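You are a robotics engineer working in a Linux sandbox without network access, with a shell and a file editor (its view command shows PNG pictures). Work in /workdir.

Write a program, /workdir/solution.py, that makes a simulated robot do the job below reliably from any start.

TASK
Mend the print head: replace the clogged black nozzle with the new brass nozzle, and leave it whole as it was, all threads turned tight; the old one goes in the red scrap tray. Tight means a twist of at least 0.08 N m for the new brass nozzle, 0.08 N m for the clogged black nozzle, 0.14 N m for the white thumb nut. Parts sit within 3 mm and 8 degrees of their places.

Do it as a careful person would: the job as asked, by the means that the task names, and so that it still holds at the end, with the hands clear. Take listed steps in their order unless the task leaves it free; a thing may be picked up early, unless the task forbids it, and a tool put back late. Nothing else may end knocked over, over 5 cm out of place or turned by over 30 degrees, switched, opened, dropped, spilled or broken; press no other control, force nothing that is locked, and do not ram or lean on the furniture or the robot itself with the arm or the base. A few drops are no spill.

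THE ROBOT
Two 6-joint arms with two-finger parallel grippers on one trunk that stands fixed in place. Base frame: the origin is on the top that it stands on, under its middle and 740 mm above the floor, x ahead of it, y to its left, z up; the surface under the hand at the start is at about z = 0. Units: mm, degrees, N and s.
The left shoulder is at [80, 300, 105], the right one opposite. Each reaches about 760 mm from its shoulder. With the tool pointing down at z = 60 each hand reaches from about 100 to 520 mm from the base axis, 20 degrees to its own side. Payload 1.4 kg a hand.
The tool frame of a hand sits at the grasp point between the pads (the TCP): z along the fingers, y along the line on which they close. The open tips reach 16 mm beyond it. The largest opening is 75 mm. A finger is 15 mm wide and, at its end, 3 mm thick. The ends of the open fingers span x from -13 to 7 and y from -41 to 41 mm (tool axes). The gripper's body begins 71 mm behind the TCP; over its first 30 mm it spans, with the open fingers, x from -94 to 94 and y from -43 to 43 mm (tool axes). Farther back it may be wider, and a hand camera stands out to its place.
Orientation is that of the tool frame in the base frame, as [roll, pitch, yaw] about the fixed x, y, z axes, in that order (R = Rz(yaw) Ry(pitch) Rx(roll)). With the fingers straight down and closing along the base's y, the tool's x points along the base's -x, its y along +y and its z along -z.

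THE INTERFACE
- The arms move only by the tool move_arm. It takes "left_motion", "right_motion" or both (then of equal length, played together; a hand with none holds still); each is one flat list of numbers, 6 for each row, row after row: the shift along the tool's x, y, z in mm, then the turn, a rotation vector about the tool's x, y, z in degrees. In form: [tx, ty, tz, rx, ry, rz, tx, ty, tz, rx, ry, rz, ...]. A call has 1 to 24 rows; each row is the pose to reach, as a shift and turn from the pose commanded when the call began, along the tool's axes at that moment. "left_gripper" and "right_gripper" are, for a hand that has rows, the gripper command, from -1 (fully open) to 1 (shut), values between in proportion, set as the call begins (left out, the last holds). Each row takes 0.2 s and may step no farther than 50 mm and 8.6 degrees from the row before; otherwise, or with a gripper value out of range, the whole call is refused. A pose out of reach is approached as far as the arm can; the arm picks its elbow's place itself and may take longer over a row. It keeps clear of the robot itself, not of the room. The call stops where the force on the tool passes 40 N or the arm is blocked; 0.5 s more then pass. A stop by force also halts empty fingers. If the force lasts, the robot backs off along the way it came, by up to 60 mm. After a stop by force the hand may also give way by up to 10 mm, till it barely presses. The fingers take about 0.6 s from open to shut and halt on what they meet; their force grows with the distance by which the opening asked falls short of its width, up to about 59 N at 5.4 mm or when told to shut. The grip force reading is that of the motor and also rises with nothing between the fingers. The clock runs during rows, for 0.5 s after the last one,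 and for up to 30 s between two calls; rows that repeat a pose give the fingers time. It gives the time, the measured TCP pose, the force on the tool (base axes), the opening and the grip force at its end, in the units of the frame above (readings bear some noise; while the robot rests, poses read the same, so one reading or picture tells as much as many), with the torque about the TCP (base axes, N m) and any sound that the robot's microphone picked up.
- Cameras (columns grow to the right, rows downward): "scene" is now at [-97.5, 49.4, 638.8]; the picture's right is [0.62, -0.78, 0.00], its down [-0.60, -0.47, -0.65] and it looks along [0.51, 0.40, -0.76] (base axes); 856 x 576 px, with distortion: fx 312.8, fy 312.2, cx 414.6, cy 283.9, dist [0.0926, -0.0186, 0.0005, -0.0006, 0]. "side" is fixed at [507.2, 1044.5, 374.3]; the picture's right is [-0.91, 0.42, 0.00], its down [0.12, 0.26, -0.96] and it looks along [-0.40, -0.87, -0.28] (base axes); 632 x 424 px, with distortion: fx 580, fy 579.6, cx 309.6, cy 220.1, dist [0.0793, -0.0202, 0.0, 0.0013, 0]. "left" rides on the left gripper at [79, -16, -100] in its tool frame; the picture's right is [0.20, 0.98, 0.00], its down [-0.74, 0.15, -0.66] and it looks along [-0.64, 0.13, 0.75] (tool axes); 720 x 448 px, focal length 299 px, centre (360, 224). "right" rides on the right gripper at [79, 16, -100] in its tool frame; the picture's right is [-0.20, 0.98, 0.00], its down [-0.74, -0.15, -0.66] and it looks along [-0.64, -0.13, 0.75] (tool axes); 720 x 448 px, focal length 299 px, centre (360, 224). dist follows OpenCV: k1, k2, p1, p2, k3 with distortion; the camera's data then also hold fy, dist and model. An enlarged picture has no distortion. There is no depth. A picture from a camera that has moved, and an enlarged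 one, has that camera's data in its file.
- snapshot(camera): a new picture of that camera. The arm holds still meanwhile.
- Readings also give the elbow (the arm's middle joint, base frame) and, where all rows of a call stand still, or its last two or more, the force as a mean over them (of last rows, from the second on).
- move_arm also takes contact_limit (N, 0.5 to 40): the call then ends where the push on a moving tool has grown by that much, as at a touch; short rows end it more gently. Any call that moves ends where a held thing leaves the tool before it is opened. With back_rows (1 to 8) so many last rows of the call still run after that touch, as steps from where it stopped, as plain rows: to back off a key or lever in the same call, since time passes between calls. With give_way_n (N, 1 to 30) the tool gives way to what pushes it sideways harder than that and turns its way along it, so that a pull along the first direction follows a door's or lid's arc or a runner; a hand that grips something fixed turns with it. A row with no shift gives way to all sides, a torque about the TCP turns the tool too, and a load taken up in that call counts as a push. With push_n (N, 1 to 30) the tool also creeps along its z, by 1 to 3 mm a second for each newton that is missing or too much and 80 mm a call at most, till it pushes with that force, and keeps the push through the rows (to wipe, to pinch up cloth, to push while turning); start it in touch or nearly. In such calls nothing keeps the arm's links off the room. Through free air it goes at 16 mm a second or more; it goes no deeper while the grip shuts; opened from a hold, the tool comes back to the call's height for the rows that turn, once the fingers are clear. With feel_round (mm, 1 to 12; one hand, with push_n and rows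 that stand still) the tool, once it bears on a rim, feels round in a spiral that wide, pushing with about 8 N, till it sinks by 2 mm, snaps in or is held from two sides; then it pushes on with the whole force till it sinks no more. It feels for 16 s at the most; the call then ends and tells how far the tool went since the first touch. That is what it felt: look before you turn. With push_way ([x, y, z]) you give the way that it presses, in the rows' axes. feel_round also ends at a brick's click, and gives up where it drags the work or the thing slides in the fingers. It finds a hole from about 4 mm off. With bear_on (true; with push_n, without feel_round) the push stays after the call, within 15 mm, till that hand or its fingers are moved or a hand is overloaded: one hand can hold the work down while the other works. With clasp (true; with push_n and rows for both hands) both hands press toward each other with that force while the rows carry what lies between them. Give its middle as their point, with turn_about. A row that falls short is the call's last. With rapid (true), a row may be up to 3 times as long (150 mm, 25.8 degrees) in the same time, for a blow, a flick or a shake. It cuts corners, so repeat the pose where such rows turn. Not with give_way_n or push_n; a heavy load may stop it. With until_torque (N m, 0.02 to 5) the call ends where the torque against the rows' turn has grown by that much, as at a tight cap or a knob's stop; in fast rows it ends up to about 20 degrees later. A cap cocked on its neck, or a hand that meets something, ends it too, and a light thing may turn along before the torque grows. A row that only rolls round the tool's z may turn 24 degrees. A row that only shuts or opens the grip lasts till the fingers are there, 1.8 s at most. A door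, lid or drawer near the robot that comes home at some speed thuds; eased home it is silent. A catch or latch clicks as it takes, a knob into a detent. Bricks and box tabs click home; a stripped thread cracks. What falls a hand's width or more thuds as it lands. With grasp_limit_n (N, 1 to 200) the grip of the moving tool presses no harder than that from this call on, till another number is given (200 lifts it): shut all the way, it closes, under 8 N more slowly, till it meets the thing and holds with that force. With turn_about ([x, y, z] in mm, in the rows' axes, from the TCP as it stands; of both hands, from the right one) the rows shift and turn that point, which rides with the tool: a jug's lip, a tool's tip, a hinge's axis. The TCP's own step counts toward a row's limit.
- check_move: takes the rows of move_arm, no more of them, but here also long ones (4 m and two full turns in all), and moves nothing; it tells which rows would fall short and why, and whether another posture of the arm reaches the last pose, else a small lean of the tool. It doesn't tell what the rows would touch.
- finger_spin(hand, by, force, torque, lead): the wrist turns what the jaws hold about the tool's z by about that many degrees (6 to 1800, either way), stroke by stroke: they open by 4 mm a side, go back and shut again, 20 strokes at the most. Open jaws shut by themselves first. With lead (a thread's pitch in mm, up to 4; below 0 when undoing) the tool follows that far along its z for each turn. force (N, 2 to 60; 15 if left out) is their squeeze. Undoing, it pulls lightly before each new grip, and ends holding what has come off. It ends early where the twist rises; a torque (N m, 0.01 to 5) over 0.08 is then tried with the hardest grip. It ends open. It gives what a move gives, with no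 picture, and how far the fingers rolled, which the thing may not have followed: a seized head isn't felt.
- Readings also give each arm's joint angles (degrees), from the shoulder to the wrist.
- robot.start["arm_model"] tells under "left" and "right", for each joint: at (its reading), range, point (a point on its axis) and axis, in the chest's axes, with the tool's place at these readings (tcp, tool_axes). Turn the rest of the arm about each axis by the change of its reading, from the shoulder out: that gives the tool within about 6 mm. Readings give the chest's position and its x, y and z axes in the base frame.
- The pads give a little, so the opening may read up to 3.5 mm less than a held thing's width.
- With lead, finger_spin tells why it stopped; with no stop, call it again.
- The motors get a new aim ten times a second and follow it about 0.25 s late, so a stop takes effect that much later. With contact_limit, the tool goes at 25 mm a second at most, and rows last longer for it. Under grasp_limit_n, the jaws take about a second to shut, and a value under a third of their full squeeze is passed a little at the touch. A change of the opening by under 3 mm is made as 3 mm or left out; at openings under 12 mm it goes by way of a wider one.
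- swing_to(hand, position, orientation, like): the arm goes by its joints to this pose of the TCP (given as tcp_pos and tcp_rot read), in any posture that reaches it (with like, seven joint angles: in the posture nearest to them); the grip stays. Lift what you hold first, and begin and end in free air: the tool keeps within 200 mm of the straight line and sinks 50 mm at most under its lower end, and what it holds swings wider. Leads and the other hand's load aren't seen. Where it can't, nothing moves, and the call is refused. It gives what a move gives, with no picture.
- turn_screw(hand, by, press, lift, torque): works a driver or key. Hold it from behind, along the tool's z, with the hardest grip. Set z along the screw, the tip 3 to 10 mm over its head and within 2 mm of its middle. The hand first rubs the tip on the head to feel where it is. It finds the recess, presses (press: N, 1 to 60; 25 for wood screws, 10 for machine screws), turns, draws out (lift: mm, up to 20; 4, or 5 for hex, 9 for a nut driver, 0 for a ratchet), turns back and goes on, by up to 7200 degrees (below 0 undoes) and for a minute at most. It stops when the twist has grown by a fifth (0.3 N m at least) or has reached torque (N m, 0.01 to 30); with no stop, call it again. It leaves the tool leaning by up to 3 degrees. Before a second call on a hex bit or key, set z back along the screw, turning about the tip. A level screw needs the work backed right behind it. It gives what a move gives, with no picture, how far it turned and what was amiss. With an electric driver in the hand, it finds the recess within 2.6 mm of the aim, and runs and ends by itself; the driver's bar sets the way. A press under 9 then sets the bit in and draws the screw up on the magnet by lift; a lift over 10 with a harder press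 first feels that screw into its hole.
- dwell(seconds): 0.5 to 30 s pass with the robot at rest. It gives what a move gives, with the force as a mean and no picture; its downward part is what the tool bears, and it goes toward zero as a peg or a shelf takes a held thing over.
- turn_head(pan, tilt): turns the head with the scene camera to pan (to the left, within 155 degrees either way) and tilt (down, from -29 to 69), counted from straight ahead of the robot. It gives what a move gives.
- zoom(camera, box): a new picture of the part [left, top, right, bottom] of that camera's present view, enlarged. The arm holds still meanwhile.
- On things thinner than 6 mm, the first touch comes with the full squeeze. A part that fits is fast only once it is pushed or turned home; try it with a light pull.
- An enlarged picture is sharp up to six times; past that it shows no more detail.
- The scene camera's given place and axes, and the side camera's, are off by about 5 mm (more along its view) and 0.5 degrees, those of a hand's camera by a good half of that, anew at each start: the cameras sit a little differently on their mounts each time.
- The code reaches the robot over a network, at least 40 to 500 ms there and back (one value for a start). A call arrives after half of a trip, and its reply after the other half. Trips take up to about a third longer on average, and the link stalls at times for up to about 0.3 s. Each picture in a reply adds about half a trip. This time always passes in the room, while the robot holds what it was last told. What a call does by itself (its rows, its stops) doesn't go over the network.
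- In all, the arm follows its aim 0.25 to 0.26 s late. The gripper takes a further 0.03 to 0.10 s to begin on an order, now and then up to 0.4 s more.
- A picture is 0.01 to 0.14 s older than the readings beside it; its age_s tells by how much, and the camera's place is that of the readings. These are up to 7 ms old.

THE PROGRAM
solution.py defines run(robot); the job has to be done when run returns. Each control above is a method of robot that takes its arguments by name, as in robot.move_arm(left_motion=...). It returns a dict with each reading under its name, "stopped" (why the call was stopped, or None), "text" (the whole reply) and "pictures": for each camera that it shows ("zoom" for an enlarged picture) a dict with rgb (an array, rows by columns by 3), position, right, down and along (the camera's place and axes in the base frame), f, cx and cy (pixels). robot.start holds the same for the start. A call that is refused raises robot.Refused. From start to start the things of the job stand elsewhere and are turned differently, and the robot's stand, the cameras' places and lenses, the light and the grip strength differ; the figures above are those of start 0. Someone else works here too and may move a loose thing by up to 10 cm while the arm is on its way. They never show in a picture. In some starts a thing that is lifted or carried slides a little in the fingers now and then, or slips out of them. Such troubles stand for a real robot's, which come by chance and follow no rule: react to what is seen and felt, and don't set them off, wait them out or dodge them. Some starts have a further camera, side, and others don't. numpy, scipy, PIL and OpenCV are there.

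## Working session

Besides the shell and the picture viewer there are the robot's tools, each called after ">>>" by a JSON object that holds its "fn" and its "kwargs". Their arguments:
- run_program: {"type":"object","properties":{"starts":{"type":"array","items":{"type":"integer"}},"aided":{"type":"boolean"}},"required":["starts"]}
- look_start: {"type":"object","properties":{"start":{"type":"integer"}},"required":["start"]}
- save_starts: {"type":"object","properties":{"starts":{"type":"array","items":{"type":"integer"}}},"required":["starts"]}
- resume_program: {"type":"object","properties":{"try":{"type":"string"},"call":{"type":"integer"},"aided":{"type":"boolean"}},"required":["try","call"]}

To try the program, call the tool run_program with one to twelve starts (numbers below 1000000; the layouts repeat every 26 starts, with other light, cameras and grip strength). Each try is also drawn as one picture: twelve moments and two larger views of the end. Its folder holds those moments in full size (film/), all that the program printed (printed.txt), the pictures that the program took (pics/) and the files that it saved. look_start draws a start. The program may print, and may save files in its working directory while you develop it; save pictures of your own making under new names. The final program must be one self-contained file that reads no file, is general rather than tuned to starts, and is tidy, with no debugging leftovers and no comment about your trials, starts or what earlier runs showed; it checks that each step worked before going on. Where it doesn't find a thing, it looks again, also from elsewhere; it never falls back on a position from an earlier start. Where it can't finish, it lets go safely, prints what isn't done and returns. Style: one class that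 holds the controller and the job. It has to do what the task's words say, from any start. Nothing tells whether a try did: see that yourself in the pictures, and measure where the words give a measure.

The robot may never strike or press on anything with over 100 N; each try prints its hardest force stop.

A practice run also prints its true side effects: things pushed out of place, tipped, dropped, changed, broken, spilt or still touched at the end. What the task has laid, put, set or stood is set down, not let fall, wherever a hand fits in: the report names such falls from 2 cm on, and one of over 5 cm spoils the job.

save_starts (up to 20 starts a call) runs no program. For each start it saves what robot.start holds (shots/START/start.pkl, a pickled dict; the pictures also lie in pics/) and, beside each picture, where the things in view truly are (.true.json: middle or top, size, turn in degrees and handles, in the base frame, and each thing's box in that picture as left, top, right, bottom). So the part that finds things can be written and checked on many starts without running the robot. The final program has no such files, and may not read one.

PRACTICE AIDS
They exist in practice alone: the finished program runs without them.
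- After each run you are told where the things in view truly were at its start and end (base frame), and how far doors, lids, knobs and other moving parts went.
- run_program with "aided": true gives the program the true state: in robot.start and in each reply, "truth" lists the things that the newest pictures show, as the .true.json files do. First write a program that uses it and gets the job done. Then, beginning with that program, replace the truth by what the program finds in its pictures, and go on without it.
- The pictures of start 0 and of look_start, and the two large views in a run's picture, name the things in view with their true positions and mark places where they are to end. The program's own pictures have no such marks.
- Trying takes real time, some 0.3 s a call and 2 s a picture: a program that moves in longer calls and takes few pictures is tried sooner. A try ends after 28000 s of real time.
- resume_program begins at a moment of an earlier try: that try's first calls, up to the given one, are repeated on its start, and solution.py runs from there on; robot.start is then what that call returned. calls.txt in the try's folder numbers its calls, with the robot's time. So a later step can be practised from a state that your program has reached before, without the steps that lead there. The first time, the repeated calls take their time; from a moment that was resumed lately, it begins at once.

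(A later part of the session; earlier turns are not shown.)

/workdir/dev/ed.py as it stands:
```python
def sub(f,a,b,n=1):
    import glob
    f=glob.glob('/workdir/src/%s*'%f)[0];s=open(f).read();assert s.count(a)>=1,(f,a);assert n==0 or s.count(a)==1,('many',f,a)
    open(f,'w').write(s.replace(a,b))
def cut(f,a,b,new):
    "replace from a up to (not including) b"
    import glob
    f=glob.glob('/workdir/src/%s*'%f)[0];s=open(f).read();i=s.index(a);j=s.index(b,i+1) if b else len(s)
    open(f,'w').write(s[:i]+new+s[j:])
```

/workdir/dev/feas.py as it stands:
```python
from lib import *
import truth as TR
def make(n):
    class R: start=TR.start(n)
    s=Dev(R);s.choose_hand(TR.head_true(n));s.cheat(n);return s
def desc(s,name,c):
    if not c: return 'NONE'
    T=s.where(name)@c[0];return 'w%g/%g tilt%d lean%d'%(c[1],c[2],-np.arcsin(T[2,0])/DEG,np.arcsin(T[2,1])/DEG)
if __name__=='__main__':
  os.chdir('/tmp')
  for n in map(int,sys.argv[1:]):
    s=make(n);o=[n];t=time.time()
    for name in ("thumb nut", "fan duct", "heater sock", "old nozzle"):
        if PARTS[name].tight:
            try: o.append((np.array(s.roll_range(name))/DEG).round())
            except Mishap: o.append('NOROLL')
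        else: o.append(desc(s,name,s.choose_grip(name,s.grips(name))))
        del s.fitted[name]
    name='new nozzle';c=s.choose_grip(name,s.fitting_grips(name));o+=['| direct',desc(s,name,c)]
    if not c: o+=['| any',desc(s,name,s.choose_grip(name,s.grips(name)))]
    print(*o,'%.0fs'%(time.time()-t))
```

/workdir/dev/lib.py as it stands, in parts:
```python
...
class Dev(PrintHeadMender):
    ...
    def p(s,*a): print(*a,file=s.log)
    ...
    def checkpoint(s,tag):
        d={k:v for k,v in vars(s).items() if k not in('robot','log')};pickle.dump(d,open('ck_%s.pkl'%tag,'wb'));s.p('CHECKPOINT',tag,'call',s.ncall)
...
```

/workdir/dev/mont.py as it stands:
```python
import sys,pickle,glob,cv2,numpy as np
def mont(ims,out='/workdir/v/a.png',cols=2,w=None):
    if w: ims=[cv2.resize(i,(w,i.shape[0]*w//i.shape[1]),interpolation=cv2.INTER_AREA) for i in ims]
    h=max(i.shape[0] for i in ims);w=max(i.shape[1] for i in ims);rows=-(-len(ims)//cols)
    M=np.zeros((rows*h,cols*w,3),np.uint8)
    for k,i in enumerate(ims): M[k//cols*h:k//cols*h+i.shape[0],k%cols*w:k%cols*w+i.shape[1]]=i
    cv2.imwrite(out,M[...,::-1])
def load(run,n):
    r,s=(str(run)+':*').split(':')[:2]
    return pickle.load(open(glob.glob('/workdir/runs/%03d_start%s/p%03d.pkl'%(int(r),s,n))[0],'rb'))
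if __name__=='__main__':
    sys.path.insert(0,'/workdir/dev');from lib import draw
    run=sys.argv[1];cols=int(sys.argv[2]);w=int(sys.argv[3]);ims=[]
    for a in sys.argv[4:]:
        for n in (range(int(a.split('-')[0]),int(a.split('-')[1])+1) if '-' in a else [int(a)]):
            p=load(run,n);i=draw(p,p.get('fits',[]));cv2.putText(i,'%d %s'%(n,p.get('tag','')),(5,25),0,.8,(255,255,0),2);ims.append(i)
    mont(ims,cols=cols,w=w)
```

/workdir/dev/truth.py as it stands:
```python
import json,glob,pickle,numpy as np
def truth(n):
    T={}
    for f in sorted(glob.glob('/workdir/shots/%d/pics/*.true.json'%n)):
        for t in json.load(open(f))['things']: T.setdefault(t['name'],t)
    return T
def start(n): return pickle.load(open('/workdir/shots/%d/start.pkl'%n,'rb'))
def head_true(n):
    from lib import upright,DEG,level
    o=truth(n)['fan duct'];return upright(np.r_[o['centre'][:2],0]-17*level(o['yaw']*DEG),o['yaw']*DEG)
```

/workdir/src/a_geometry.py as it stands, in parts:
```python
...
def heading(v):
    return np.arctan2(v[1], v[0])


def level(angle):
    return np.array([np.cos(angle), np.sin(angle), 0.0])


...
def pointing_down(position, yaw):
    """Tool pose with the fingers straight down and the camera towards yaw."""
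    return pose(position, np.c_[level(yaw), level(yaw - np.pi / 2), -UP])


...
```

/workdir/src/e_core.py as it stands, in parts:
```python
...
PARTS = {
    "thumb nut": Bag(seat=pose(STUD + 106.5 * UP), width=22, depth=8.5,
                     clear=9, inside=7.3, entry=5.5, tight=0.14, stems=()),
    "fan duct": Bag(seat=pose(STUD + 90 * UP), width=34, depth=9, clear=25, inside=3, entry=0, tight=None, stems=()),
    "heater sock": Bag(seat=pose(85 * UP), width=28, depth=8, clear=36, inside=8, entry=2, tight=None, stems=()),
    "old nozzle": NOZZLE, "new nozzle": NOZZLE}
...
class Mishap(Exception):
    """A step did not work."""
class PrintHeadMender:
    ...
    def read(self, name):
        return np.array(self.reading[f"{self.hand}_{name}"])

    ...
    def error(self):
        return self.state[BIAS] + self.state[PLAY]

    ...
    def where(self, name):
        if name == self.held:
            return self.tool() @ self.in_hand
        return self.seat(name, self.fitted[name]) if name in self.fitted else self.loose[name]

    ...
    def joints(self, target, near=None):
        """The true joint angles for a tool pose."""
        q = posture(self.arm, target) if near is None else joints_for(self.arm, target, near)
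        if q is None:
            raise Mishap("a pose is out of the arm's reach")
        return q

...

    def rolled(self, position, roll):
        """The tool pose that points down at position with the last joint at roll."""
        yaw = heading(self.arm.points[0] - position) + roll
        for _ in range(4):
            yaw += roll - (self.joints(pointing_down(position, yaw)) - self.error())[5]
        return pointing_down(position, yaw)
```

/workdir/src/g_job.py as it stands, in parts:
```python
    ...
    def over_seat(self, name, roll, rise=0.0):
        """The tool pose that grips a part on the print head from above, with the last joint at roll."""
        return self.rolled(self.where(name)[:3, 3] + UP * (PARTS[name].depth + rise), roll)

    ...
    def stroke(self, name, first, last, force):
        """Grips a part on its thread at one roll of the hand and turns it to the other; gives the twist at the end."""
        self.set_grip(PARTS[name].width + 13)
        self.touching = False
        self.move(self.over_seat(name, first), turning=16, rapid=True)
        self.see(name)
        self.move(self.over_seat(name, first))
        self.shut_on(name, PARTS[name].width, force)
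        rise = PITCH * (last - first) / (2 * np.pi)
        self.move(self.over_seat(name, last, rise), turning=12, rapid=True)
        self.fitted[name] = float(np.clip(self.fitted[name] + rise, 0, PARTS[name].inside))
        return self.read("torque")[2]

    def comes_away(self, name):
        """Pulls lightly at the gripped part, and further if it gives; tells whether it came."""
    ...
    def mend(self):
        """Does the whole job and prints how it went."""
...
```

```bash
cd /workdir; sed -i 's/class R: start=TR.start(n)/class R: start=TR.start(n);Refused=KeyError/' dev/feas.py; dev/sm 033; grep -h -E "TWIST|heard" runs/033_start9/log.txt | sed 's/.*heard/heard/' | cut -c1-100;  grep -h -E "TWIST|heard" runs/033_start19/log.txt | sed 's/.*heard/heard/'| cut -c1-100
```

```text
033_start9 . . . L L L . . . . . | rem:thun x9 | rem:fand | rem:heas <pop> | rem:oldn x5 L | ins:newn LAY put x25 | ins:heas put <snap> | ins:fand put | ins:thun put x29
   min fingers 0.66@1 head 0.56@253 fitted 0.61@109 held 0.36@179 loose 0.57@84 
033_start19 . . . L L . . L . | rem:thun x9 | rem:fand | rem:heas <pop> | rem:oldn x5 L . | ins:newn LAY put x25 | ins:heas 
   !!#506 'the heater sock is no longer where it was'
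   L | ins:heas put <snap> | ins:fand put | ins:thun put x30
   min fingers 0.54@1 head 0.52@296 fitted 0.62@118 held 0.41@185 loose 0.01@175 
heard: pop
TWIST new nozzle free- lag 2.76 [0.04 0.07 0.06 0.  ] h -0.5 0.0
TWIST new nozzle free+ lag -1.46 [-0.04 -0.07 -0.06 -0.08] h -0.5 0.1
TWIST new nozzle undo10 lag -2.92 [-0.17 -0.14 -0.14 -0.13] h 0.0 11.5
TWIST new nozzle undo14 lag -3.43 [-0.15 -0.14 -0.12 -0.08] h 0.0 13.6
TWIST new nozzle undo18 lag -3.63 [-0.16 -0.16 -0.14 -0.08] h 0.0 15.2
TWIST new nozzle undo22 lag -3.45 [-0.13 -0.13 -0.1  -0.13] h 0.0 18.5
TWIST new nozzle undo26 lag -2.92 [ 0.   -0.06 -0.05 -0.05] h 0.0 22.2
TWIST new nozzle undo30 lag -3.27 [-0.05 -0.07 -0.07 -0.06] h 0.0 28.1
TWIST new nozzle undo36 lag -2.74 [-0.02 -0.07 -0.01 -0.07] h 0.0 30.2
TWIST new nozzle 30 lag 2.70 [0.06 0.06 0.07 0.06] h 0.0 29.4
TWIST new nozzle 30 lag 3.05 [0.28 0.25 0.18 0.11] h 0.0 30.1
TWIST new nozzle 30 lag 4.42 [0.22 0.22 0.17 0.15] h 0.0 29.8
TWIST new nozzle 30 lag 4.62 [0.28 0.22 0.19 0.14] h 0.0 29.1
TWIST new nozzle 30 lag 4.72 [0.28 0.2  0.16 0.18] h 0.0 29.4
TWIST new nozzle 40 lag 4.51 [0.26 0.25 0.19 0.17] h 0.0 35.5
TWIST new nozzle 40 lag 4.86 [0.28 0.24 0.2  0.15] h 0.0 35.8
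TWIST new nozzle 50 lag 5.11 [0.39 0.33 0.25 0.22] h 0.0 49.7
TWIST new nozzle 200 lag 5.56 [0.3  0.35 0.23 0.22] h 0.0 49.9
TWIST new nozzle 200 lag 4.87 [0.34 0.31 0.25 0.25] h 0.0 49.8
TWIST new nozzle 200 lag 5.58 [0.34 0.35 0.27 0.24] h 0.0 49.8
TWIST new nozzle 30 lag 4.76 [0.25 0.21 0.2  0.13] h 0.0 29.9
heard: snap
TWIST thumb nut free- lag 2.51 [0.08 0.02 0.07 0.07] h 0.4 0.1
TWIST thumb nut free+ lag -1.56 [-0.02 -0.02 -0.05 -0.05] h 0.4 0.0
TWIST thumb nut undo10 lag -1.14 [-0.17 -0.06 -0.1  -0.11] h 0.0 8.1
TWIST thumb nut undo14 lag -3.20 [-0.18 -0.14 -0.13 -0.07] h 0.0 14.3
TWIST thumb nut undo18 lag -3.49 [-0.17 -0.11 -0.1  -0.1 ] h 0.0 14.9
TWIST thumb nut undo22 lag -3.96 [-0.21 -0.16 -0.18 -0.14] h 0.0 20.4
TWIST thumb nut undo26 lag -2.24 [-0.05 -0.03 -0.04 -0.03] h 0.0 22.9
TWIST thumb nut undo30 lag -3.19 [-0.04 -0.09 -0.06 -0.08] h 0.0 29.3
TWIST thumb nut undo36 lag -2.96 [-0.08 -0.07 -0.07 -0.06] h 0.0 30.0
TWIST thumb nut 30 lag 3.02 [0.02 0.1  0.05 0.04] h 1.2 29.9
TWIST thumb nut 30 lag 4.12 [0.34 0.22 0.2  0.17] h 1.2 29.1
TWIST thumb nut 30 lag 4.77 [0.28 0.24 0.21 0.23] h 1.2 28.7
TWIST thumb nut 30 lag 4.64 [0.3  0.22 0.21 0.17] h 1.2 28.7
TWIST thumb nut 30 lag 4.71 [0.31 0.2  0.17 0.17] h 1.1 28.5
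TWIST thumb nut 40 lag 5.24 [0.41 0.33 0.22 0.24] h 1.2 36.6
TWIST thumb nut 40 lag 5.48 [0.38 0.3  0.22 0.28] h 1.2 37.9
TWIST thumb nut 50 lag 6.10 [0.4  0.35 0.25 0.19] h 1.2 50.3
TWIST thumb nut 200 lag 5.97 [0.37 0.37 0.26 0.23] h 1.2 50.2
TWIST thumb nut 200 lag 5.25 [0.48 0.36 0.3  0.2 ] h 1.3 50.3
TWIST thumb nut 200 lag 5.77 [0.45 0.37 0.33 0.25] h 1.2 50.2
TWIST thumb nut 30 lag 5.19 [0.31 0.24 0.14 0.2 ] h 1.2 29.4
heard: pop
TWIST new nozzle free- lag 2.31 [0.01 0.08 0.01 0.06] h 0.9 0.1
TWIST new nozzle free+ lag -1.31 [-0.05 -0.05 -0.07 -0.05] h 0.9 0.0
TWIST new nozzle undo10 lag -2.60 [-0.14 -0.14 -0.13 -0.07] h 0.0 8.2
TWIST new nozzle undo14 lag -3.05 [-0.14 -0.12 -0.11 -0.08] h 0.0 13.3
TWIST new nozzle undo18 lag -3.58 [-0.13 -0.17 -0.1  -0.12] h 0.0 14.8
TWIST new nozzle undo22 lag -2.90 [-0.07 -0.12 -0.05 -0.06] h 0.0 19.1
TWIST new nozzle undo26 lag -2.70 [-0.08 -0.09 -0.08 -0.08] h 0.0 22.5
TWIST new nozzle undo30 lag -2.62 [-0.06 -0.08 -0.09 -0.11] h 0.0 29.4
TWIST new nozzle undo36 lag -2.99 [-0.05 -0.06 -0.08 -0.1 ] h 0.0 33.1
TWIST new nozzle 30 lag 2.25 [0.08 0.1  0.09 0.07] h 0.0 29.7
TWIST new nozzle 30 lag 3.36 [0.17 0.16 0.16 0.11] h 0.0 28.9
TWIST new nozzle 30 lag 4.67 [0.28 0.18 0.16 0.13] h 0.0 29.0
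TWIST new nozzle 30 lag 4.70 [0.24 0.2  0.17 0.15] h 0.0 28.7
TWIST new nozzle 30 lag 5.13 [0.26 0.19 0.15 0.15] h 0.0 29.7
TWIST new nozzle 40 lag 4.75 [0.27 0.22 0.19 0.17] h 0.0 37.0
TWIST new nozzle 40 lag 4.73 [0.29 0.2  0.18 0.17] h 0.0 37.2
TWIST new nozzle 50 lag 5.46 [0.34 0.32 0.25 0.21] h 0.0 49.2
TWIST new nozzle 200 lag 5.58 [0.36 0.28 0.28 0.22] h 0.0 49.8
TWIST new nozzle 200 lag 4.35 [0.38 0.31 0.26 0.23] h 0.0 49.9
TWIST new nozzle 200 lag 5.34 [0.36 0.29 0.29 0.17] h 0.0 49.8
TWIST new nozzle 30 lag 4.53 [0.27 0.19 0.18 0.14] h 0.0 29.2
heard: snap
TWIST thumb nut free- lag 2.78 [0.05 0.04 0.05 0.03] h -0.7 0.0
TWIST thumb nut free+ lag -1.73 [-0.04 -0.04 -0.01 -0.08] h -0.7 0.1
TWIST thumb nut undo10 lag -2.07 [-0.16 -0.12 -0.12 -0.08] h 0.0 10.2
TWIST thumb nut undo14 lag -3.15 [-0.2  -0.15 -0.05 -0.1 ] h 0.0 13.3
TWIST thumb nut undo18 lag -3.09 [-0.23 -0.16 -0.12 -0.06] h 0.0 15.2
TWIST thumb nut undo22 lag -3.83 [-0.23 -0.19 -0.1  -0.11] h 0.0 18.9
TWIST thumb nut undo26 lag -4.14 [-0.27 -0.22 -0.17 -0.12] h 0.0 23.3
TWIST thumb nut undo30 lag -3.85 [-0.16 -0.04 -0.08 -0.08] h 0.0 28.9
TWIST thumb nut undo36 lag -2.92 [-0.08 -0.07 -0.07 -0.09] h 0.0 32.4
TWIST thumb nut 30 lag 4.47 [0.56 0.43 0.36 0.27] h 0.0 30.3
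TWIST thumb nut 30 lag 4.78 [0.4  0.44 0.34 0.35] h 0.0 30.2
TWIST thumb nut 30 lag 4.67 [0.46 0.43 0.36 0.22] h 0.0 30.4
TWIST thumb nut 30 lag 5.10 [0.31 0.34 0.27 0.28] h 0.0 29.4
TWIST thumb nut 30 lag 0.79 [-0.02 -0.03 -0.07 -0.04] h 0.0 38.6
TWIST thumb nut 40 lag 5.15 [0.4  0.52 0.39 0.28] h 0.0 39.2
TWIST thumb nut 40 lag 6.03 [0.43 0.5  0.41 0.34] h 0.0 38.8
TWIST thumb nut 50 lag 6.24 [0.55 0.54 0.46 0.42] h 0.0 50.7
TWIST thumb nut 200 lag 6.18 [0.84 0.61 0.52 0.41] h 0.0 50.0
TWIST thumb nut 200 lag 6.94 [0.64 0.67 0.58 0.44] h 0.0 49.9
TWIST thumb nut 200 lag 7.88 [1.05 0.71 0.61 0.49] h 0.0 50.0
TWIST thumb nut 30 lag 5.67 [0.52 0.41 0.39 0.25] h 0.0 30.0
```

```bash
cd /workdir; dev/lg 033_start19 | awk '/TWIST thumb nut undo36/{f=1} f' | grep -v dwell | head -48 | cut -c1-250
```

```text
TWIST thumb nut undo36 lag -2.92 [-0.08 -0.07 -0.07 -0.09] h 0.0 32.4
>> stroke thumb nut -0.61 -1.83 30.0
#777 1314s/1376 1r {'gripper': 0.07} -> p [42.5 1.4 113.8] z [0.1 0.3] j6 -65 F [0.1 0.4 0.8] Tz -0.04 w 35.0 0.0
#778 1315s/1377 3r {'rapid': True} -> p [42 2 114.9] z [0 0] j6 -37 F [-2.8 -1.1 -2.5] Tz -0.01 w 35.0 0.0
 pic 308 see_head score 0.58 n 387 surprise [-1.7 -2 -0.4 -0.2 0.3 0.5]
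 pic 309 see_fitted score 0.74 n 756 at [41.8 0.5 106.2]
#780 1316s/1380 1r -> p [42.6 -0.2 114.7] z [0.1 0 ] j6 -35 F [4.1 1 0.8] Tz -0.04 w 35.0 0.0
#781 1318s/1381 1r {'grasp_limit_n': 30, 'gripper': 1.0} -> p [42 0.3 114.6] z [-0.1 0.2] j6 -35 F [-3.7 -0.8 0.6] Tz -0.03 w 21.1 30.1
#782 1320s/1384 7r {'rapid': True} -> p [43.2 -1.1 114.3] z [0.7 0.1] j6 -101 F [2.6 -1.9 5.5] Tz 0.56 w 21.2 30.3
TWIST thumb nut 30 lag 4.47 [0.56 0.43 0.36 0.27] h 0.0 30.3
>> stroke thumb nut -0.61 -1.83 30.0
#786 1327s/1392 1r {'gripper': 0.07} -> p [43.5 -1 114.5] z [0.7 0 ] j6 -103 F [0.2 -0.8 0.9] Tz 0.01 w 35.2 0.1
#787 1328s/1393 5r {'rapid': True} -> p [41.5 1.6 114.9] z [0.1 0.1] j6 -37 F [-2.2 -1.8 -3.3] Tz -0.05 w 35.2 0.0
 pic 310 see_head score 0.59 n 384 surprise [-1.4 -0.8 -0.3 -0.1 0.2 0.5]
 pic 311 see_fitted score 0.75 n 734 at [41.8 0.5 106.3]
#789 1330s/1395 1r -> p [42.8 0 115.1] z [0.1 0 ] j6 -34 F [-0.3 -0.2 2.1] Tz -0.06 w 35.2 0.1
#790 1332s/1397 1r {'grasp_limit_n': 30, 'gripper': 1.0} -> p [42 0.3 114.2] z [-0.1 0 ] j6 -34 F [1 1.6 1 ] Tz -0.05 w 21.1 29.3
#791 1334s/1400 7r {'rapid': True} -> p [43.2 -0.5 113.8] z [0.7 0.2] j6 -101 F [2.5 -2.1 4.6] Tz 0.4 w 21.2 30.1
TWIST thumb nut 30 lag 4.78 [0.4 0.44 0.34 0.35] h 0.0 30.2
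>> stroke thumb nut -0.61 -1.83 30.0
#795 1340s/1408 1r {'gripper': 0.07} -> p [43.6 -0.3 113.9] z [0.5 0 ] j6 -103 F [0.4 -0.1 0.1] Tz 0.03 w 35.1 0.1
#796 1342s/1410 5r {'rapid': True} -> p [41.8 1.5 114.3] z [0.1 0 ] j6 -37 F [-2.4 -1.7 -2.8] Tz -0.02 w 35.1 0.1
 pic 312 see_head score 0.57 n 386 surprise [-0.9 -0.7 -0.2 0 0.2 0.5]
 pic 313 see_fitted score 0.75 n 734 at [41.8 0.4 106.3]
#798 1343s/1412 1r -> p [42.9 0.7 114.9] z [0.1 0.1] j6 -34 F [0.9 -1.3 0.4] Tz -0.04 w 35.1 0.0
#799 1345s/1414 1r {'grasp_limit_n': 30, 'gripper': 1.0} -> p [42.9 1 114.9] z [0.1 0.2] j6 -34 F [1.7 1.7 0.5] Tz -0.11 w 21.1 29.9
#800 1347s/1417 7r {'rapid': True} -> p [42.5 -0.2 114.6] z [0.9 0.4] j6 -101 F [3.1 -2.8 6.4] Tz 0.46 w 21.2 30.1
TWIST thumb nut 30 lag 4.67 [0.46 0.43 0.36 0.22] h 0.0 30.4
>> stroke thumb nut -0.61 -1.83 30.0
#804 1353s/1426 1r {'gripper': 0.07} -> p [43.3 0.2 114.6] z [0.9 0.3] j6 -104 F [0.2 -0.2 0 ] Tz 0.0 w 35.2 0.1
#805 1355s/1427 5r {'rapid': True} -> p [41.7 1.4 115 ] z [0.1 -0.1] j6 -37 F [-2.7 -1.9 -2.8] Tz -0.07 w 35.2 0.0
 pic 314 see_head score 0.57 n 384 surprise [-0.8 0.5 0.1 0.1 0.1 0.1]
 pic 315 see_fitted score 0.73 n 734 at [41.8 0.4 106.4]
#807 1357s/1430 1r -> p [42.6 -0.3 115.6] z [0 0.1] j6 -34 F [2.8 1.4 2.2] Tz 0.01 w 35.2 0.2
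#808 1358s/1432 1r {'grasp_limit_n': 30, 'gripper': 1.0} -> p [41.4 0.7 114.8] z [-0.3 0.3] j6 -34 F [0.7 0.3 -0.4] Tz 0.07 w 21.1 30.1
#809 1360s/1435 7r {'rapid': True} -> p [42.2 0.5 114.9] z [0.7 0.6] j6 -100 F [3.1 0.7 4.8] Tz 0.31 w 21.2 30.4
TWIST thumb nut 30 lag 5.10 [0.31 0.34 0.27 0.28] h 0.0 29.4
>> stroke thumb nut -0.61 -1.83 30.0
#813 1366s/1444 1r {'gripper': 0.07} -> p [42.6 1.4 115.3] z [0.5 0.7] j6 -103 F [2.1 0.2 1.3] Tz 0.01 w 35.1 0.1
#814 1368s/1445 5r {'rapid': True} -> p [42.5 0.5 114.3] z [0.2 -0.1] j6 -36 F [-2.5 -1.8 -2.8] Tz -0.05 w 35.1 0.1
 pic 316 see_head score 0.57 n 383 surprise [-0.2 -0.1 0.2 0.1 0 0.4]
 pic 317 see_fitted score 0.75 n 734 at [41.8 0.5 106.5]
#816 1370s/1448 1r -> p [43.2 -0.6 115.8] z [0.3 0.1] j6 -34 F [-3.3 -0.8 -3.8] Tz 0.04 w 35.1 0.1
#817 1371s/1449 1r {'grasp_limit_n': 30, 'gripper': 1.0} -> p [41.3 0.6 115.8] z [0 0.6] j6 -34 F [1.9 -0.8 0.7] Tz 0.1 w 21.2 30.0
#818 1374s/1453 7r {'rapid': True} -> p [52.7 -10.8 113 ] z [4.1 -2.9] j6 -105 F [0.6 -10.5 11.6] Tz -0.02 w 7.5 8.7
TWIST thumb nut 30 lag 0.79 [-0.02 -0.03 -0.07 -0.04] h 0.0 38.6
>> stroke thumb nut -0.61 -1.83 40.0
#822 1380s/1463 1r {'gripper': 0.07} -> p [61.5 -3.2 113.9] z [6.5 -1.1] j6 -105 F [3.5 -5.7 11.9] Tz 0.03 w 34.6 0.0
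```

```bash
cd /workdir; dev/lg 033_start19 | awk '/install heater sock/{f=1} f' | head -40 | cut -c1-170; dev/lg 033_start19 | grep -n -B12 -A6 "park$" | grep -A8 "pic 4[0-9]" | head -0
```

```text
>> install heater sock
CHECKPOINT install_504 call 504
>> fetch heater sock
>> pick_up heater sock
#505 860s/874 1r {'gripper': -0.12} -> p [-0.5 -1.7 120.9] z [0.3 -0.2] j6 -105 F [-1 -2.5 -3.3] Tz 0.04 w 41.7 0.0
#506 865s/877 20r -> p [161.7 -77.1 61.8] z [0.2 0.1] j6 -22 F [0 1.1 2.8] Tz -0.04 w 41.7 0.1
 pic 175 see_loose score 0.01 n 753 surprise [-1.9 -0.3 0 0 0.1 0 ]
!! install Mishap('the heater sock is no longer where it was')
>> recover heater sock
#508 867s/879 6r -> p [163.8 -76.8 85 ] z [0.6 0.1] j6 -22 F [-0.7 0.1 -3.7] Tz -0.04 w 41.7 0.0
#509 868s/880 1r {'gripper': -1.0} -> p [163.3 -77.7 86.2] z [0.7 0.2] j6 -22 F [4.6 -0.4 1 ] Tz -0.08 w 74.8 0.0
>> locate heater sock
>> spot heater sock
 pic 176 spot score 0.87 n 649 at [131.6 -34.4 17.1]
>> install heater sock
CHECKPOINT install_511 call 511
>> fetch heater sock
>> pick_up heater sock
#512 872s/885 1r {'gripper': -0.12} -> p [163.1 -77.6 85.9] z [0.4 -0.1] j6 -21 F [-2.1 1.1 -3.2] Tz -0.01 w 41.7 0.3
#513 877s/887 20r -> p [131.7 -33.9 62.7] z [0.1 0 ] j6 44 F [4.4 -0.4 1.3] Tz -0.04 w 41.7 0.1
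 pic 177 see_loose score 0.83 n 679 surprise [0.4 2.9 -1.5 0.6 -0.6 0.1]
#515 880s/890 7r -> p [128.2 -33.9 52.7] z [-0.3 -0.5] j6 44 F [-1 1.1 2.8] Tz -0.02 w 41.7 0.1
 pic 178 see_loose score 0.82 n 699 surprise [0.3 -0.8 -0.7 0.4 -0.8 0 ]
#517 883s/892 7r -> p [130.3 -32.4 52.4] z [0.1 -0.1] j6 43 F [-0.3 1.5 1.8] Tz -0.01 w 41.7 0.1
 pic 179 see_loose score 0.83 n 692 surprise [0.4 0 -0.2 0.4 -0.8 0 ]
#519 886s/894 11r {'contact_limit': 12} -> p [130.1 -32.8 25.8] z [0.1 -0.1] j6 43 F [-0.4 0.7 2.4] Tz -0.03 w 41.7 0.0
 pic 180 see_loose score 0.80 n 764 surprise [0.1 0 -0.2 0.5 -0.7 0 ]
#521 888s/897 1r {'grasp_limit_n': 30.0, 'gripper': 0.36} -> p [130.1 -32.8 25.3] z [0.1 0 ] j6 44 F [3 1 2.8] Tz -0.04 w 24.7 5.1
#522 890s/900 8r -> p [132.1 -30 59.7] z [0.3 0.3] j6 44 F [0 -1.1 -2.7] Tz 0.0 w 24.7 5.4
 pic 181 see_held score 0.43 n 553 moved [2.3 0 -1 1.3 1.2 0 ] rel [131.8 -29.7 -33 0.1 1.7]
>> put_on heater sock
CHECKPOINT put_on_523 call 523
#524 896s/908 16r -> p [0.6 -1 140.6] z [1.1 1.2] j6 0 F [2.7 1.8 3.3] Tz 0.03 w 24.7 4.9
 pic 182 see_head score 0.68 n 858 surprise [0.2 -0.8 0.7 0 0 -0.5]
 pic 183 see_held score 0.47 n 468 moved [2 0.3 -1.3 1.2 0.3 0 ] rel [-0.1 -0.3 46.7 0.8 -0.6]
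#526 899s/913 7r -> p [-0.6 -3.6 133 ] z [1.6 -0.4] j6 -3 F [-0.8 2.3 2.5] Tz -0.04 w 24.7 5.0
 pic 184 see_head score 0.67 n 816 surprise [1.1 0.6 0.2 0.2 -0.2 -0.3]
 pic 185 see_held score 0.41 n 481 moved [1.6 0 0.1 0.4 0.6 0 ] rel [-0.8 -4 41.1 -1.6 0.1]
#528 902s/918 7r -> p [0.8 0.8 131.2] z [1.2 0.7] j6 -1 F [0.5 2.7 2.2] Tz -0.04 w 24.7 5.1
 pic 186 see_head score 0.68 n 840 surprise [-0.9 -0.2 0 0 0.1 -0.3]
```

```bash
cd /workdir; dev/lg 033_start19 | awk '/^#818 /{f=1} f' | grep -v "see_fitted" | head -22 | cut -c1-250;  dev/lg 033_start19 | awk '/tighten thumb nut/{f=1} f' | grep rapid | grep "j6 -10" | head -12 | cut -c1-150; python3 dev/mont.py 33:19 3 500 316 318 320
```

```text
#818 1374s/1453 7r {'rapid': True} -> p [52.7 -10.8 113 ] z [4.1 -2.9] j6 -105 F [0.6 -10.5 11.6] Tz -0.02 w 7.5 8.7
#819 1376s/1456 dwell {'seconds': 1} -> p [53.3 -11.9 113.1] z [4.3 -3.1] j6 -105 F [0.6 -5.3 11.8] Tz -0.03 w 0.0 38.6
#820 1377s/1459 dwell {'seconds': 1} -> p [53.3 -11.9 113 ] z [4.3 -3.1] j6 -105 F [0.8 -4.9 12 ] Tz -0.07 w 0.0 38.7
#821 1379s/1462 dwell {'seconds': 1} -> p [53.3 -11.9 113 ] z [4.3 -3.1] j6 -105 F [0.1 -5.7 10.9] Tz -0.04 w 0.0 38.6
TWIST thumb nut 30 lag 0.79 [-0.02 -0.03 -0.07 -0.04] h 0.0 38.6
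>> stroke thumb nut -0.61 -1.83 40.0
#822 1380s/1463 1r {'gripper': 0.07} -> p [61.5 -3.2 113.9] z [6.5 -1.1] j6 -105 F [3.5 -5.7 11.9] Tz 0.03 w 34.6 0.0
#823 1382s/1466 5r {'rapid': True} -> p [42 0.4 113.8] z [0.5 0.3] j6 -36 F [-2.5 -2.3 -2.7] Tz -0.03 w 35.0 0.1
 pic 318 see_head score 0.58 n 382 surprise [-1 0.7 0.2 0.1 0.2 0.1]
#825 1384s/1468 1r -> p [41.4 -0.5 115 ] z [0.2 -0.1] j6 -34 F [-3 -2.2 -3.5] Tz 0.03 w 35.0 0.1
#826 1385s/1470 1r {'grasp_limit_n': 40, 'gripper': 1.0} -> p [40.4 0.1 115.4] z [-0.2 0.1] j6 -34 F [-1.3 -1.6 0.3] Tz 0.02 w 21.1 38.9
#827 1387s/1473 7r {'rapid': True} -> p [42.2 0.7 115.1] z [0.4 0.7] j6 -100 F [3.3 -0.3 5.2] Tz 0.4 w 21.2 39.1
#828 1389s/1476 dwell {'seconds': 1} -> p [41.5 0.8 115 ] z [0.3 0.6] j6 -102 F [3.4 -2.5 5.7] Tz 0.52 w 21.2 40.0
#829 1390s/1478 dwell {'seconds': 1} -> p [42 0.8 114.9] z [0.4 0.6] j6 -103 F [2.1 -1 5.6] Tz 0.39 w 21.2 39.2
#830 1392s/1481 dwell {'seconds': 1} -> p [42.2 0.8 114.9] z [0.2 0.6] j6 -103 F [1.9 -0.5 5.3] Tz 0.28 w 21.2 39.2
TWIST thumb nut 40 lag 5.15 [0.4 0.52 0.39 0.28] h 0.0 39.2
>> stroke thumb nut -0.61 -1.83 40.0
#831 1394s/1483 1r {'gripper': 0.07} -> p [42.5 1.5 115.6] z [0.2 0.9] j6 -103 F [1.4 -0.2 1 ] Tz 0.01 w 35.2 0.0
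#832 1395s/1484 5r {'rapid': True} -> p [42 0.7 115.5] z [0 -0.1] j6 -36 F [-1.9 -1.8 -2.6] Tz -0.06 w 35.2 0.1
 pic 320 see_head score 0.57 n 385 surprise [0.2 -0.7 0.1 0 0 0.4]
#834 1397s/1486 1r -> p [42.4 -0.3 115.1] z [0.1 -0.1] j6 -34 F [3.7 1.3 2.9] Tz 0.06 w 35.2 0.0
#835 1398s/1488 1r {'grasp_limit_n': 40, 'gripper': 1.0} -> p [41.7 0.6 115.3] z [0.1 0.6] j6 -34 F [4.1 1.3 4.4] Tz 0.07 w 21.1 39.2
#624 1066s/1120 18r {'rapid': True} -> p [41 -0.9 121.1] z [0.4 0.2] j6 -103 F [2.1 0 1.9] Tz 0.02 w 34.8 0.2
#630 1078s/1130 18r {'rapid': True} -> p [41.1 -0.3 120.2] z [0.5 0 ] j6 -103 F [1.7 -0.9 1.6] Tz 0.05 w 21.1 30.7
#636 1090s/1139 18r {'rapid': True} -> p [42 0 118.2] z [0.6 -0.2] j6 -102 F [2.9 2.1 0.4] Tz 0.06 w 21.1 29.9
#642 1102s/1150 18r {'rapid': True} -> p [41.5 0 119 ] z [0.4 -0.2] j6 -102 F [2 -0.3 0.7] Tz 0.03 w 21.1 29.8
#648 1114s/1161 18r {'rapid': True} -> p [41.8 -0.3 118 ] z [0.6 0.3] j6 -101 F [1.7 -0.1 1.5] Tz 0.05 w 21.1 28.9
#654 1125s/1173 18r {'rapid': True} -> p [41.9 0.1 117.7] z [0.5 0.1] j6 -101 F [2.8 0.6 0.6] Tz 0.04 w 21.1 30.3
#660 1137s/1184 18r {'rapid': True} -> p [41.2 1 116.2] z [0.1 0 ] j6 -102 F [2.3 -0.4 -0.6] Tz 0.08 w 21.1 29.2
#666 1149s/1196 18r {'rapid': True} -> p [41.3 0.8 115.8] z [0.2 0.2] j6 -101 F [2.1 -0.2 -0.1] Tz 0.08 w 21.1 29.8
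#672 1161s/1208 18r {'rapid': True} -> p [40.2 1.5 116 ] z [-0.1 0.4] j6 -101 F [3.3 0.3 -0.5] Tz 0.09 w 21.1 29.3
#678 1173s/1220 18r {'rapid': True} -> p [41.1 0.7 114.8] z [0.1 0.3] j6 -100 F [3.3 2.6 0.1] Tz 0.2 w 21.1 28.7
#684 1185s/1233 18r {'rapid': True} -> p [41.4 0.4 115.6] z [0.7 0.2] j6 -100 F [2.2 -3.7 4.6] Tz 0.29 w 21.2 29.5
#690 1192s/1240 4r {'rapid': True} -> p [42.7 -0.3 114.7] z [1 0.2] j6 -100 F [2.9 -1.2 5.4] Tz 0.37 w 21.2 30.4
```

View /workdir/v/a.png

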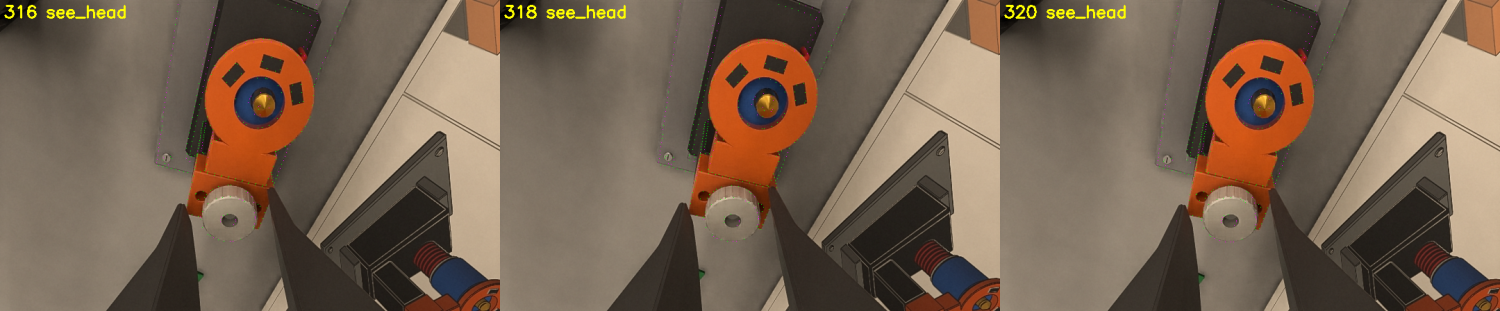

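```bash
cd /workdir; df -h . | tail -1; du -sh runs/033_start9 runs; python3 - <<'E'
import sys;sys.path.insert(0,'dev');from ed import *
sub('g','''        """The tool pose that grips a part on the print head from above, with the last joint at roll."""
        return self.rolled(self.where(name)[:3, 3] + UP * (PARTS[name].depth + rise), roll)''','''        """The tool pose that has a part on the print head in the middle of its pads, with the last joint at roll."""
        position = self.where(name)[:3, 3] + UP * (PARTS[name].depth + rise)
        yaw = heading(self.arm.points[0] - position) + roll
        for _ in range(5):
            tool = pointing_down(position + 2 * level(yaw), yaw)
            yaw += roll - (self.joints(tool) - self.error())[5]
        return tool''')
cut('e','''
    def rolled(self''',None,'')
sub('g','''        self.fitted[name] = float(np.clip(self.fitted[name] + rise, 0, PARTS[name].inside))
''','''        self.fitted[name] = float(np.clip(self.fitted[name] + rise, 0, PARTS[name].inside))
        if self.read("grip_width") < PARTS[name].width - 4:
            raise Mishap(f"the fingers slid off the {name}")
''')
sub('e','width=22, depth=8.5,','width=22, depth=9.5,')
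E
cat > solution.py <<'E'
import sys;sys.path.insert(0,'/workdir/dev')
from lib import *
import traceback
def run(robot):
    s=Dev(robot)
    try: s.mend();s.checkpoint('done')
    except Exception: s.p(traceback.format_exc());print(traceback.format_exc()[-300:])
E
cp solution.py dev/plain.py; tail -5 src/e_core.py; cd dev; python3 feas.py 9 7 4
```

```text
/dev/vda        252G  6.2G   75G   8% /
509M	runs/033_start9
4.1G	runs
            if np.linalg.norm(miss[:2]) < mm and abs(miss[2]) < 2 * mm:
                break

    def set_grip(self, opening, force=None):
        return self.send([self.aim], opening, **({} if force is None else {"grasp_limit_n": force}))
9 [-105.  105.] w34/48 tilt0 lean0 w28/42 tilt0 lean0 [-105.  105.] | direct NONE | any w33/47 tilt0 lean0 2s
7 [-5. 85.] w34/48 tilt12 lean0 w28/42 tilt0 lean0 [-105.  105.] | direct NONE | any w7.8/21.8 tilt-28 lean14 1s
4 [-105.  105.] w34/48 tilt0 lean0 w28/42 tilt0 lean0 [-105.  105.] | direct w18/32 tilt38 lean-14 1s
```

>>> {"fn": "run_program", "kwargs": {"starts": [111,108,128,124,106,105]}}

```text
start 111: the simulator could not run this start; take another

start 108: the program ran to its end; ended at 1150 s after 589 calls; force stops 0; side effects: none; picture: runs/034_start108/film.png
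truly, at the start (base frame, mm): fan duct middle [129.0, 77.0, 90.0], turned -90.0 degrees; new brass nozzle middle [90.0, -44.0, 9.0], turned 47.0 degrees; heater sock middle [129.0, 94.0, 80.0], turned -90.0 degrees; white thumb nut middle [129.0, 52.0, 105.0], turned -90.0 degrees; clogged black nozzle middle [129.0, 94.0, 86.0], turned -90.0 degrees; red scrap tray inside top [222.0, 408.0, 4.0], turned -58.0 degrees; red scrap tray middle [222.0, 408.0, 14.0], turned -58.0 degrees; brass brush middle [544.0, -470.0, 9.0], turned -78.0 degrees; print head leaflet middle [429.0, 39.0, 133.0], turned -83.0 degrees; nozzle stand middle [178.0, -138.0, 9.0], turned -91.0 degrees
truly, at the end (base frame, mm): fan duct middle [129.0, 77.0, 90.0], turned -90.0 degrees; new brass nozzle middle [129.0, 94.0, 86.0], turned 61.0 degrees; heater sock middle [129.0, 94.0, 80.0], turned -89.0 degrees; white thumb nut middle [129.0, 52.0, 105.0], turned 104.0 degrees; clogged black nozzle middle [226.0, 366.0, 14.0], turned -17.0 degrees; red scrap tray inside top [222.0, 411.0, 4.0], turned -58.0 degrees; nozzle stand middle [178.0, -138.0, 9.0], turned -91.0 degrees; brass brush middle [544.0, -470.0, 9.0], turned -78.0 degrees; print head leaflet middle [429.0, 39.0, 133.0], turned -83.0 degrees; red scrap tray middle [222.0, 411.0, 14.0], turned -58.0 degrees
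The print head is mended and the old nozzle lies in the tray.

start 128: the program ran to its end; ended at 1013 s after 520 calls; force stops 0; side effects: none; picture: runs/034_start128/film.png
truly, at the start (base frame, mm): fan duct middle [420.0, 249.0, 90.0], turned 45.0 degrees; new brass nozzle middle [452.0, 409.0, 9.0], turned -117.0 degrees; heater sock middle [408.0, 237.0, 80.0], turned 45.0 degrees; white thumb nut middle [438.0, 267.0, 105.0], turned 44.0 degrees; clogged black nozzle middle [408.0, 237.0, 86.0], turned 45.0 degrees; red scrap tray inside top [191.0, 38.0, 4.0], turned 28.0 degrees; nozzle stand middle [543.0, 358.0, 9.0], turned 9.0 degrees; print head leaflet middle [333.0, 492.0, 133.0], turned 46.0 degrees; red scrap tray middle [191.0, 38.0, 14.0], turned 28.0 degrees
truly, at the end (base frame, mm): fan duct middle [420.0, 249.0, 90.0], turned 45.0 degrees; new brass nozzle middle [408.0, 237.0, 86.0], turned -110.0 degrees; heater sock middle [408.0, 237.0, 80.0], turned 54.0 degrees; white thumb nut middle [438.0, 267.0, 105.0], turned -75.0 degrees; clogged black nozzle middle [192.0, 41.0, 13.0], turned 146.0 degrees; red scrap tray inside top [190.0, 36.0, 4.0], turned 28.0 degrees; nozzle stand middle [543.0, 358.0, 9.0], turned 9.0 degrees; print head leaflet middle [333.0, 492.0, 133.0], turned 46.0 degrees; red scrap tray middle [190.0, 36.0, 14.0], turned 28.0 degrees
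The print head is mended and the old nozzle lies in the tray.

start 124: the program ran to its end; ended at 885 s after 511 calls; force stops 0; side effects: none; picture: runs/034_start124/film.png
truly, at the start (base frame, mm): fan duct middle [284.0, -314.0, 90.0], turned -45.0 degrees; new brass nozzle middle [310.0, -257.0, 9.0], turned 138.0 degrees; heater sock middle [272.0, -302.0, 80.0], turned -45.0 degrees; white thumb nut middle [302.0, -332.0, 105.0], turned -45.0 degrees; clogged black nozzle middle [272.0, -302.0, 86.0], turned -45.0 degrees; red scrap tray inside top [167.0, -146.0, 4.0], turned -18.0 degrees; nozzle stand middle [394.0, -364.0, 9.0], turned -47.0 degrees; red scrap tray middle [167.0, -146.0, 14.0], turned -18.0 degrees; print head leaflet middle [513.0, -157.0, 133.0], turned -51.0 degrees
truly, at the end (base frame, mm): fan duct middle [284.0, -314.0, 90.0], turned -45.0 degrees; new brass nozzle middle [272.0, -302.0, 86.0], turned -147.0 degrees; heater sock middle [272.0, -302.0, 80.0], turned -43.0 degrees; white thumb nut middle [302.0, -332.0, 105.0], turned -144.0 degrees; clogged black nozzle middle [164.0, -145.0, 13.0], turned -94.0 degrees; red scrap tray inside top [170.0, -146.0, 4.0], turned -18.0 degrees; nozzle stand middle [394.0, -364.0, 9.0], turned -47.0 degrees; red scrap tray middle [170.0, -146.0, 14.0], turned -18.0 degrees; print head leaflet middle [513.0, -157.0, 133.0], turned -51.0 degrees
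Try 1 to install the new nozzle: the fingers did not shut on the new nozzle.
The print head is mended and the old nozzle lies in the tray.

start 106: the program ran to its end; ended at 1100 s after 552 calls; force stops 0; side effects: none; picture: runs/034_start106/film.png
truly, at the start (base frame, mm): fan duct middle [320.0, -349.0, 90.0], turned -45.0 degrees; new brass nozzle middle [246.0, -391.0, 9.0], turned 38.0 degrees; heater sock middle [308.0, -337.0, 80.0], turned -45.0 degrees; white thumb nut middle [337.0, -367.0, 105.0], turned -45.0 degrees; clogged black nozzle middle [308.0, -337.0, 86.0], turned -45.0 degrees; red scrap tray inside top [122.0, -96.0, 4.0], turned -71.0 degrees; mug middle [180.0, 363.0, 48.0], turned 155.0 degrees; print head leaflet middle [484.0, -114.0, 133.0], turned -38.0 degrees; nozzle stand middle [481.0, -443.0, 9.0], turned -14.0 degrees; red scrap tray middle [122.0, -96.0, 14.0], turned -71.0 degrees
truly, at the end (base frame, mm): fan duct middle [319.0, -349.0, 90.0], turned -46.0 degrees; new brass nozzle middle [308.0, -337.0, 86.0], turned -134.0 degrees; heater sock middle [308.0, -337.0, 80.0], turned 95.0 degrees; white thumb nut middle [337.0, -367.0, 105.0], turned 174.0 degrees; clogged black nozzle middle [133.0, -102.0, 14.0], turned 44.0 degrees; red scrap tray inside top [118.0, -92.0, 4.0], turned -71.0 degrees; mug middle [180.0, 363.0, 48.0], turned 155.0 degrees; nozzle stand middle [481.0, -443.0, 9.0], turned -14.0 degrees; print head leaflet middle [484.0, -114.0, 133.0], turned -38.0 degrees; red scrap tray middle [118.0, -92.0, 14.0], turned -71.0 degrees
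Try 1 to install the heater sock: the fingers did not shut on the heater sock.
The print head is mended and the old nozzle lies in the tray.

start 105: the program ran to its end; ended at 939 s after 543 calls; force stops 0; side effects: none; picture: runs/034_start105/film.png
truly, at the start (base frame, mm): fan duct middle [287.0, 317.0, 90.0], turned -135.0 degrees; new brass nozzle middle [132.0, 200.0, 9.0], turned -22.0 degrees; heater sock middle [299.0, 329.0, 80.0], turned -135.0 degrees; white thumb nut middle [269.0, 299.0, 105.0], turned -135.0 degrees; red scrap tray inside top [433.0, 566.0, 4.0], turned -145.0 degrees; print head leaflet middle [527.0, 148.0, 133.0], turned -132.0 degrees; brass brush middle [194.0, -363.0, 9.0], turned -123.0 degrees; red scrap tray middle [433.0, 566.0, 14.0], turned -145.0 degrees; nozzle stand middle [156.0, 114.0, 9.0], turned -128.0 degrees
truly, at the end (base frame, mm): fan duct middle [287.0, 316.0, 90.0], turned -135.0 degrees; new brass nozzle middle [299.0, 329.0, 86.0], turned 135.0 degrees; heater sock middle [299.0, 329.0, 80.0], turned 135.0 degrees; white thumb nut middle [269.0, 299.0, 105.0], turned 98.0 degrees; clogged black nozzle middle [438.0, 562.0, 13.0], turned 124.0 degrees; red scrap tray inside top [433.0, 566.0, 4.0], turned -145.0 degrees; brass brush middle [194.0, -363.0, 9.0], turned -123.0 degrees; nozzle stand middle [156.0, 114.0, 9.0], turned -128.0 degrees; print head leaflet middle [527.0, 148.0, 133.0], turned -132.0 degrees; red scrap tray middle [433.0, 566.0, 14.0], turned -145.0 degrees
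Try 1 to install the heater sock: the heater sock does not go on.
The print head is mended and the old nozzle lies in the tray.
```

```bash
cd /workdir; ls runs | tail -7; rm -rf runs/034_start111; dev/sm 034
```

```text
033_start19
033_start9
034_start105
034_start106
034_start108
034_start124
034_start128
034_start105 . . . L L L | rem:thun x10 | rem:fand | rem:heas <pop> | rem:oldn x5 L | ins:newn LAY put x6 | ins:heas [STOP#342  the held thing left the tool; the commanded pose ] put 
   !!#384 'the heater sock does not go on'
   | ins:heas put <snap> | ins:fand put | ins:thun put x11
   min fingers 0.58@3 head 0.59@257 fitted 0.61@270 held 0.35@151 loose 0.53@91 
034_start106 . . . L L . L . | rem:thun x10 | rem:fand | rem:heas <pop> | rem:oldn x5 L | ins:newn LAY put x6 | ins:heas 
   !!#339 'the fingers did not shut on the heater sock'
   L | ins:heas put <snap> | ins:fand put | ins:thun put x11
   min fingers 0.54@1 head 0.57@82 fitted 0.60@83 held 0.37@149 loose 0.51@95 
034_start108 . . . L . L L . | rem:thun x10 | rem:fand | rem:heas <pop> | rem:oldn x5 L . . . . . . . . . . . . . . . . | ins:newn put x6 | ins:heas put <snap> | ins:fand put | ins:thun put x11
   min fingers 0.64@1 head 0.59@17 fitted 0.60@168 held 0.38@198 loose 0.54@149 
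034_start124 . . . L L . L . | rem:thun x10 | rem:fand | rem:heas <pop> | rem:oldn x5 L | ins:newn put x5 
   !!#309 'the fingers did not shut on the new nozzle'
   . | ins:newn x2 | ins:heas [STOP#352  the held thing left the tool; the commanded pose ] put <snap> | ins:fand put | ins:thun put x11
   min fingers 0.61@1 head 0.60@248 fitted 0.62@88 held 0.37@162 loose 0.57@98 
034_start128 . . . L . L . L . | rem:thun x11 | rem:fand | rem:heas <pop> | rem:oldn x5 L | ins:newn put x6 | ins:heas put <snap> | ins:fand put | ins:thun put x12
   min fingers 0.56@1 head 0.55@245 fitted 0.56@118 held 0.38@149 loose 0.50@100 
```

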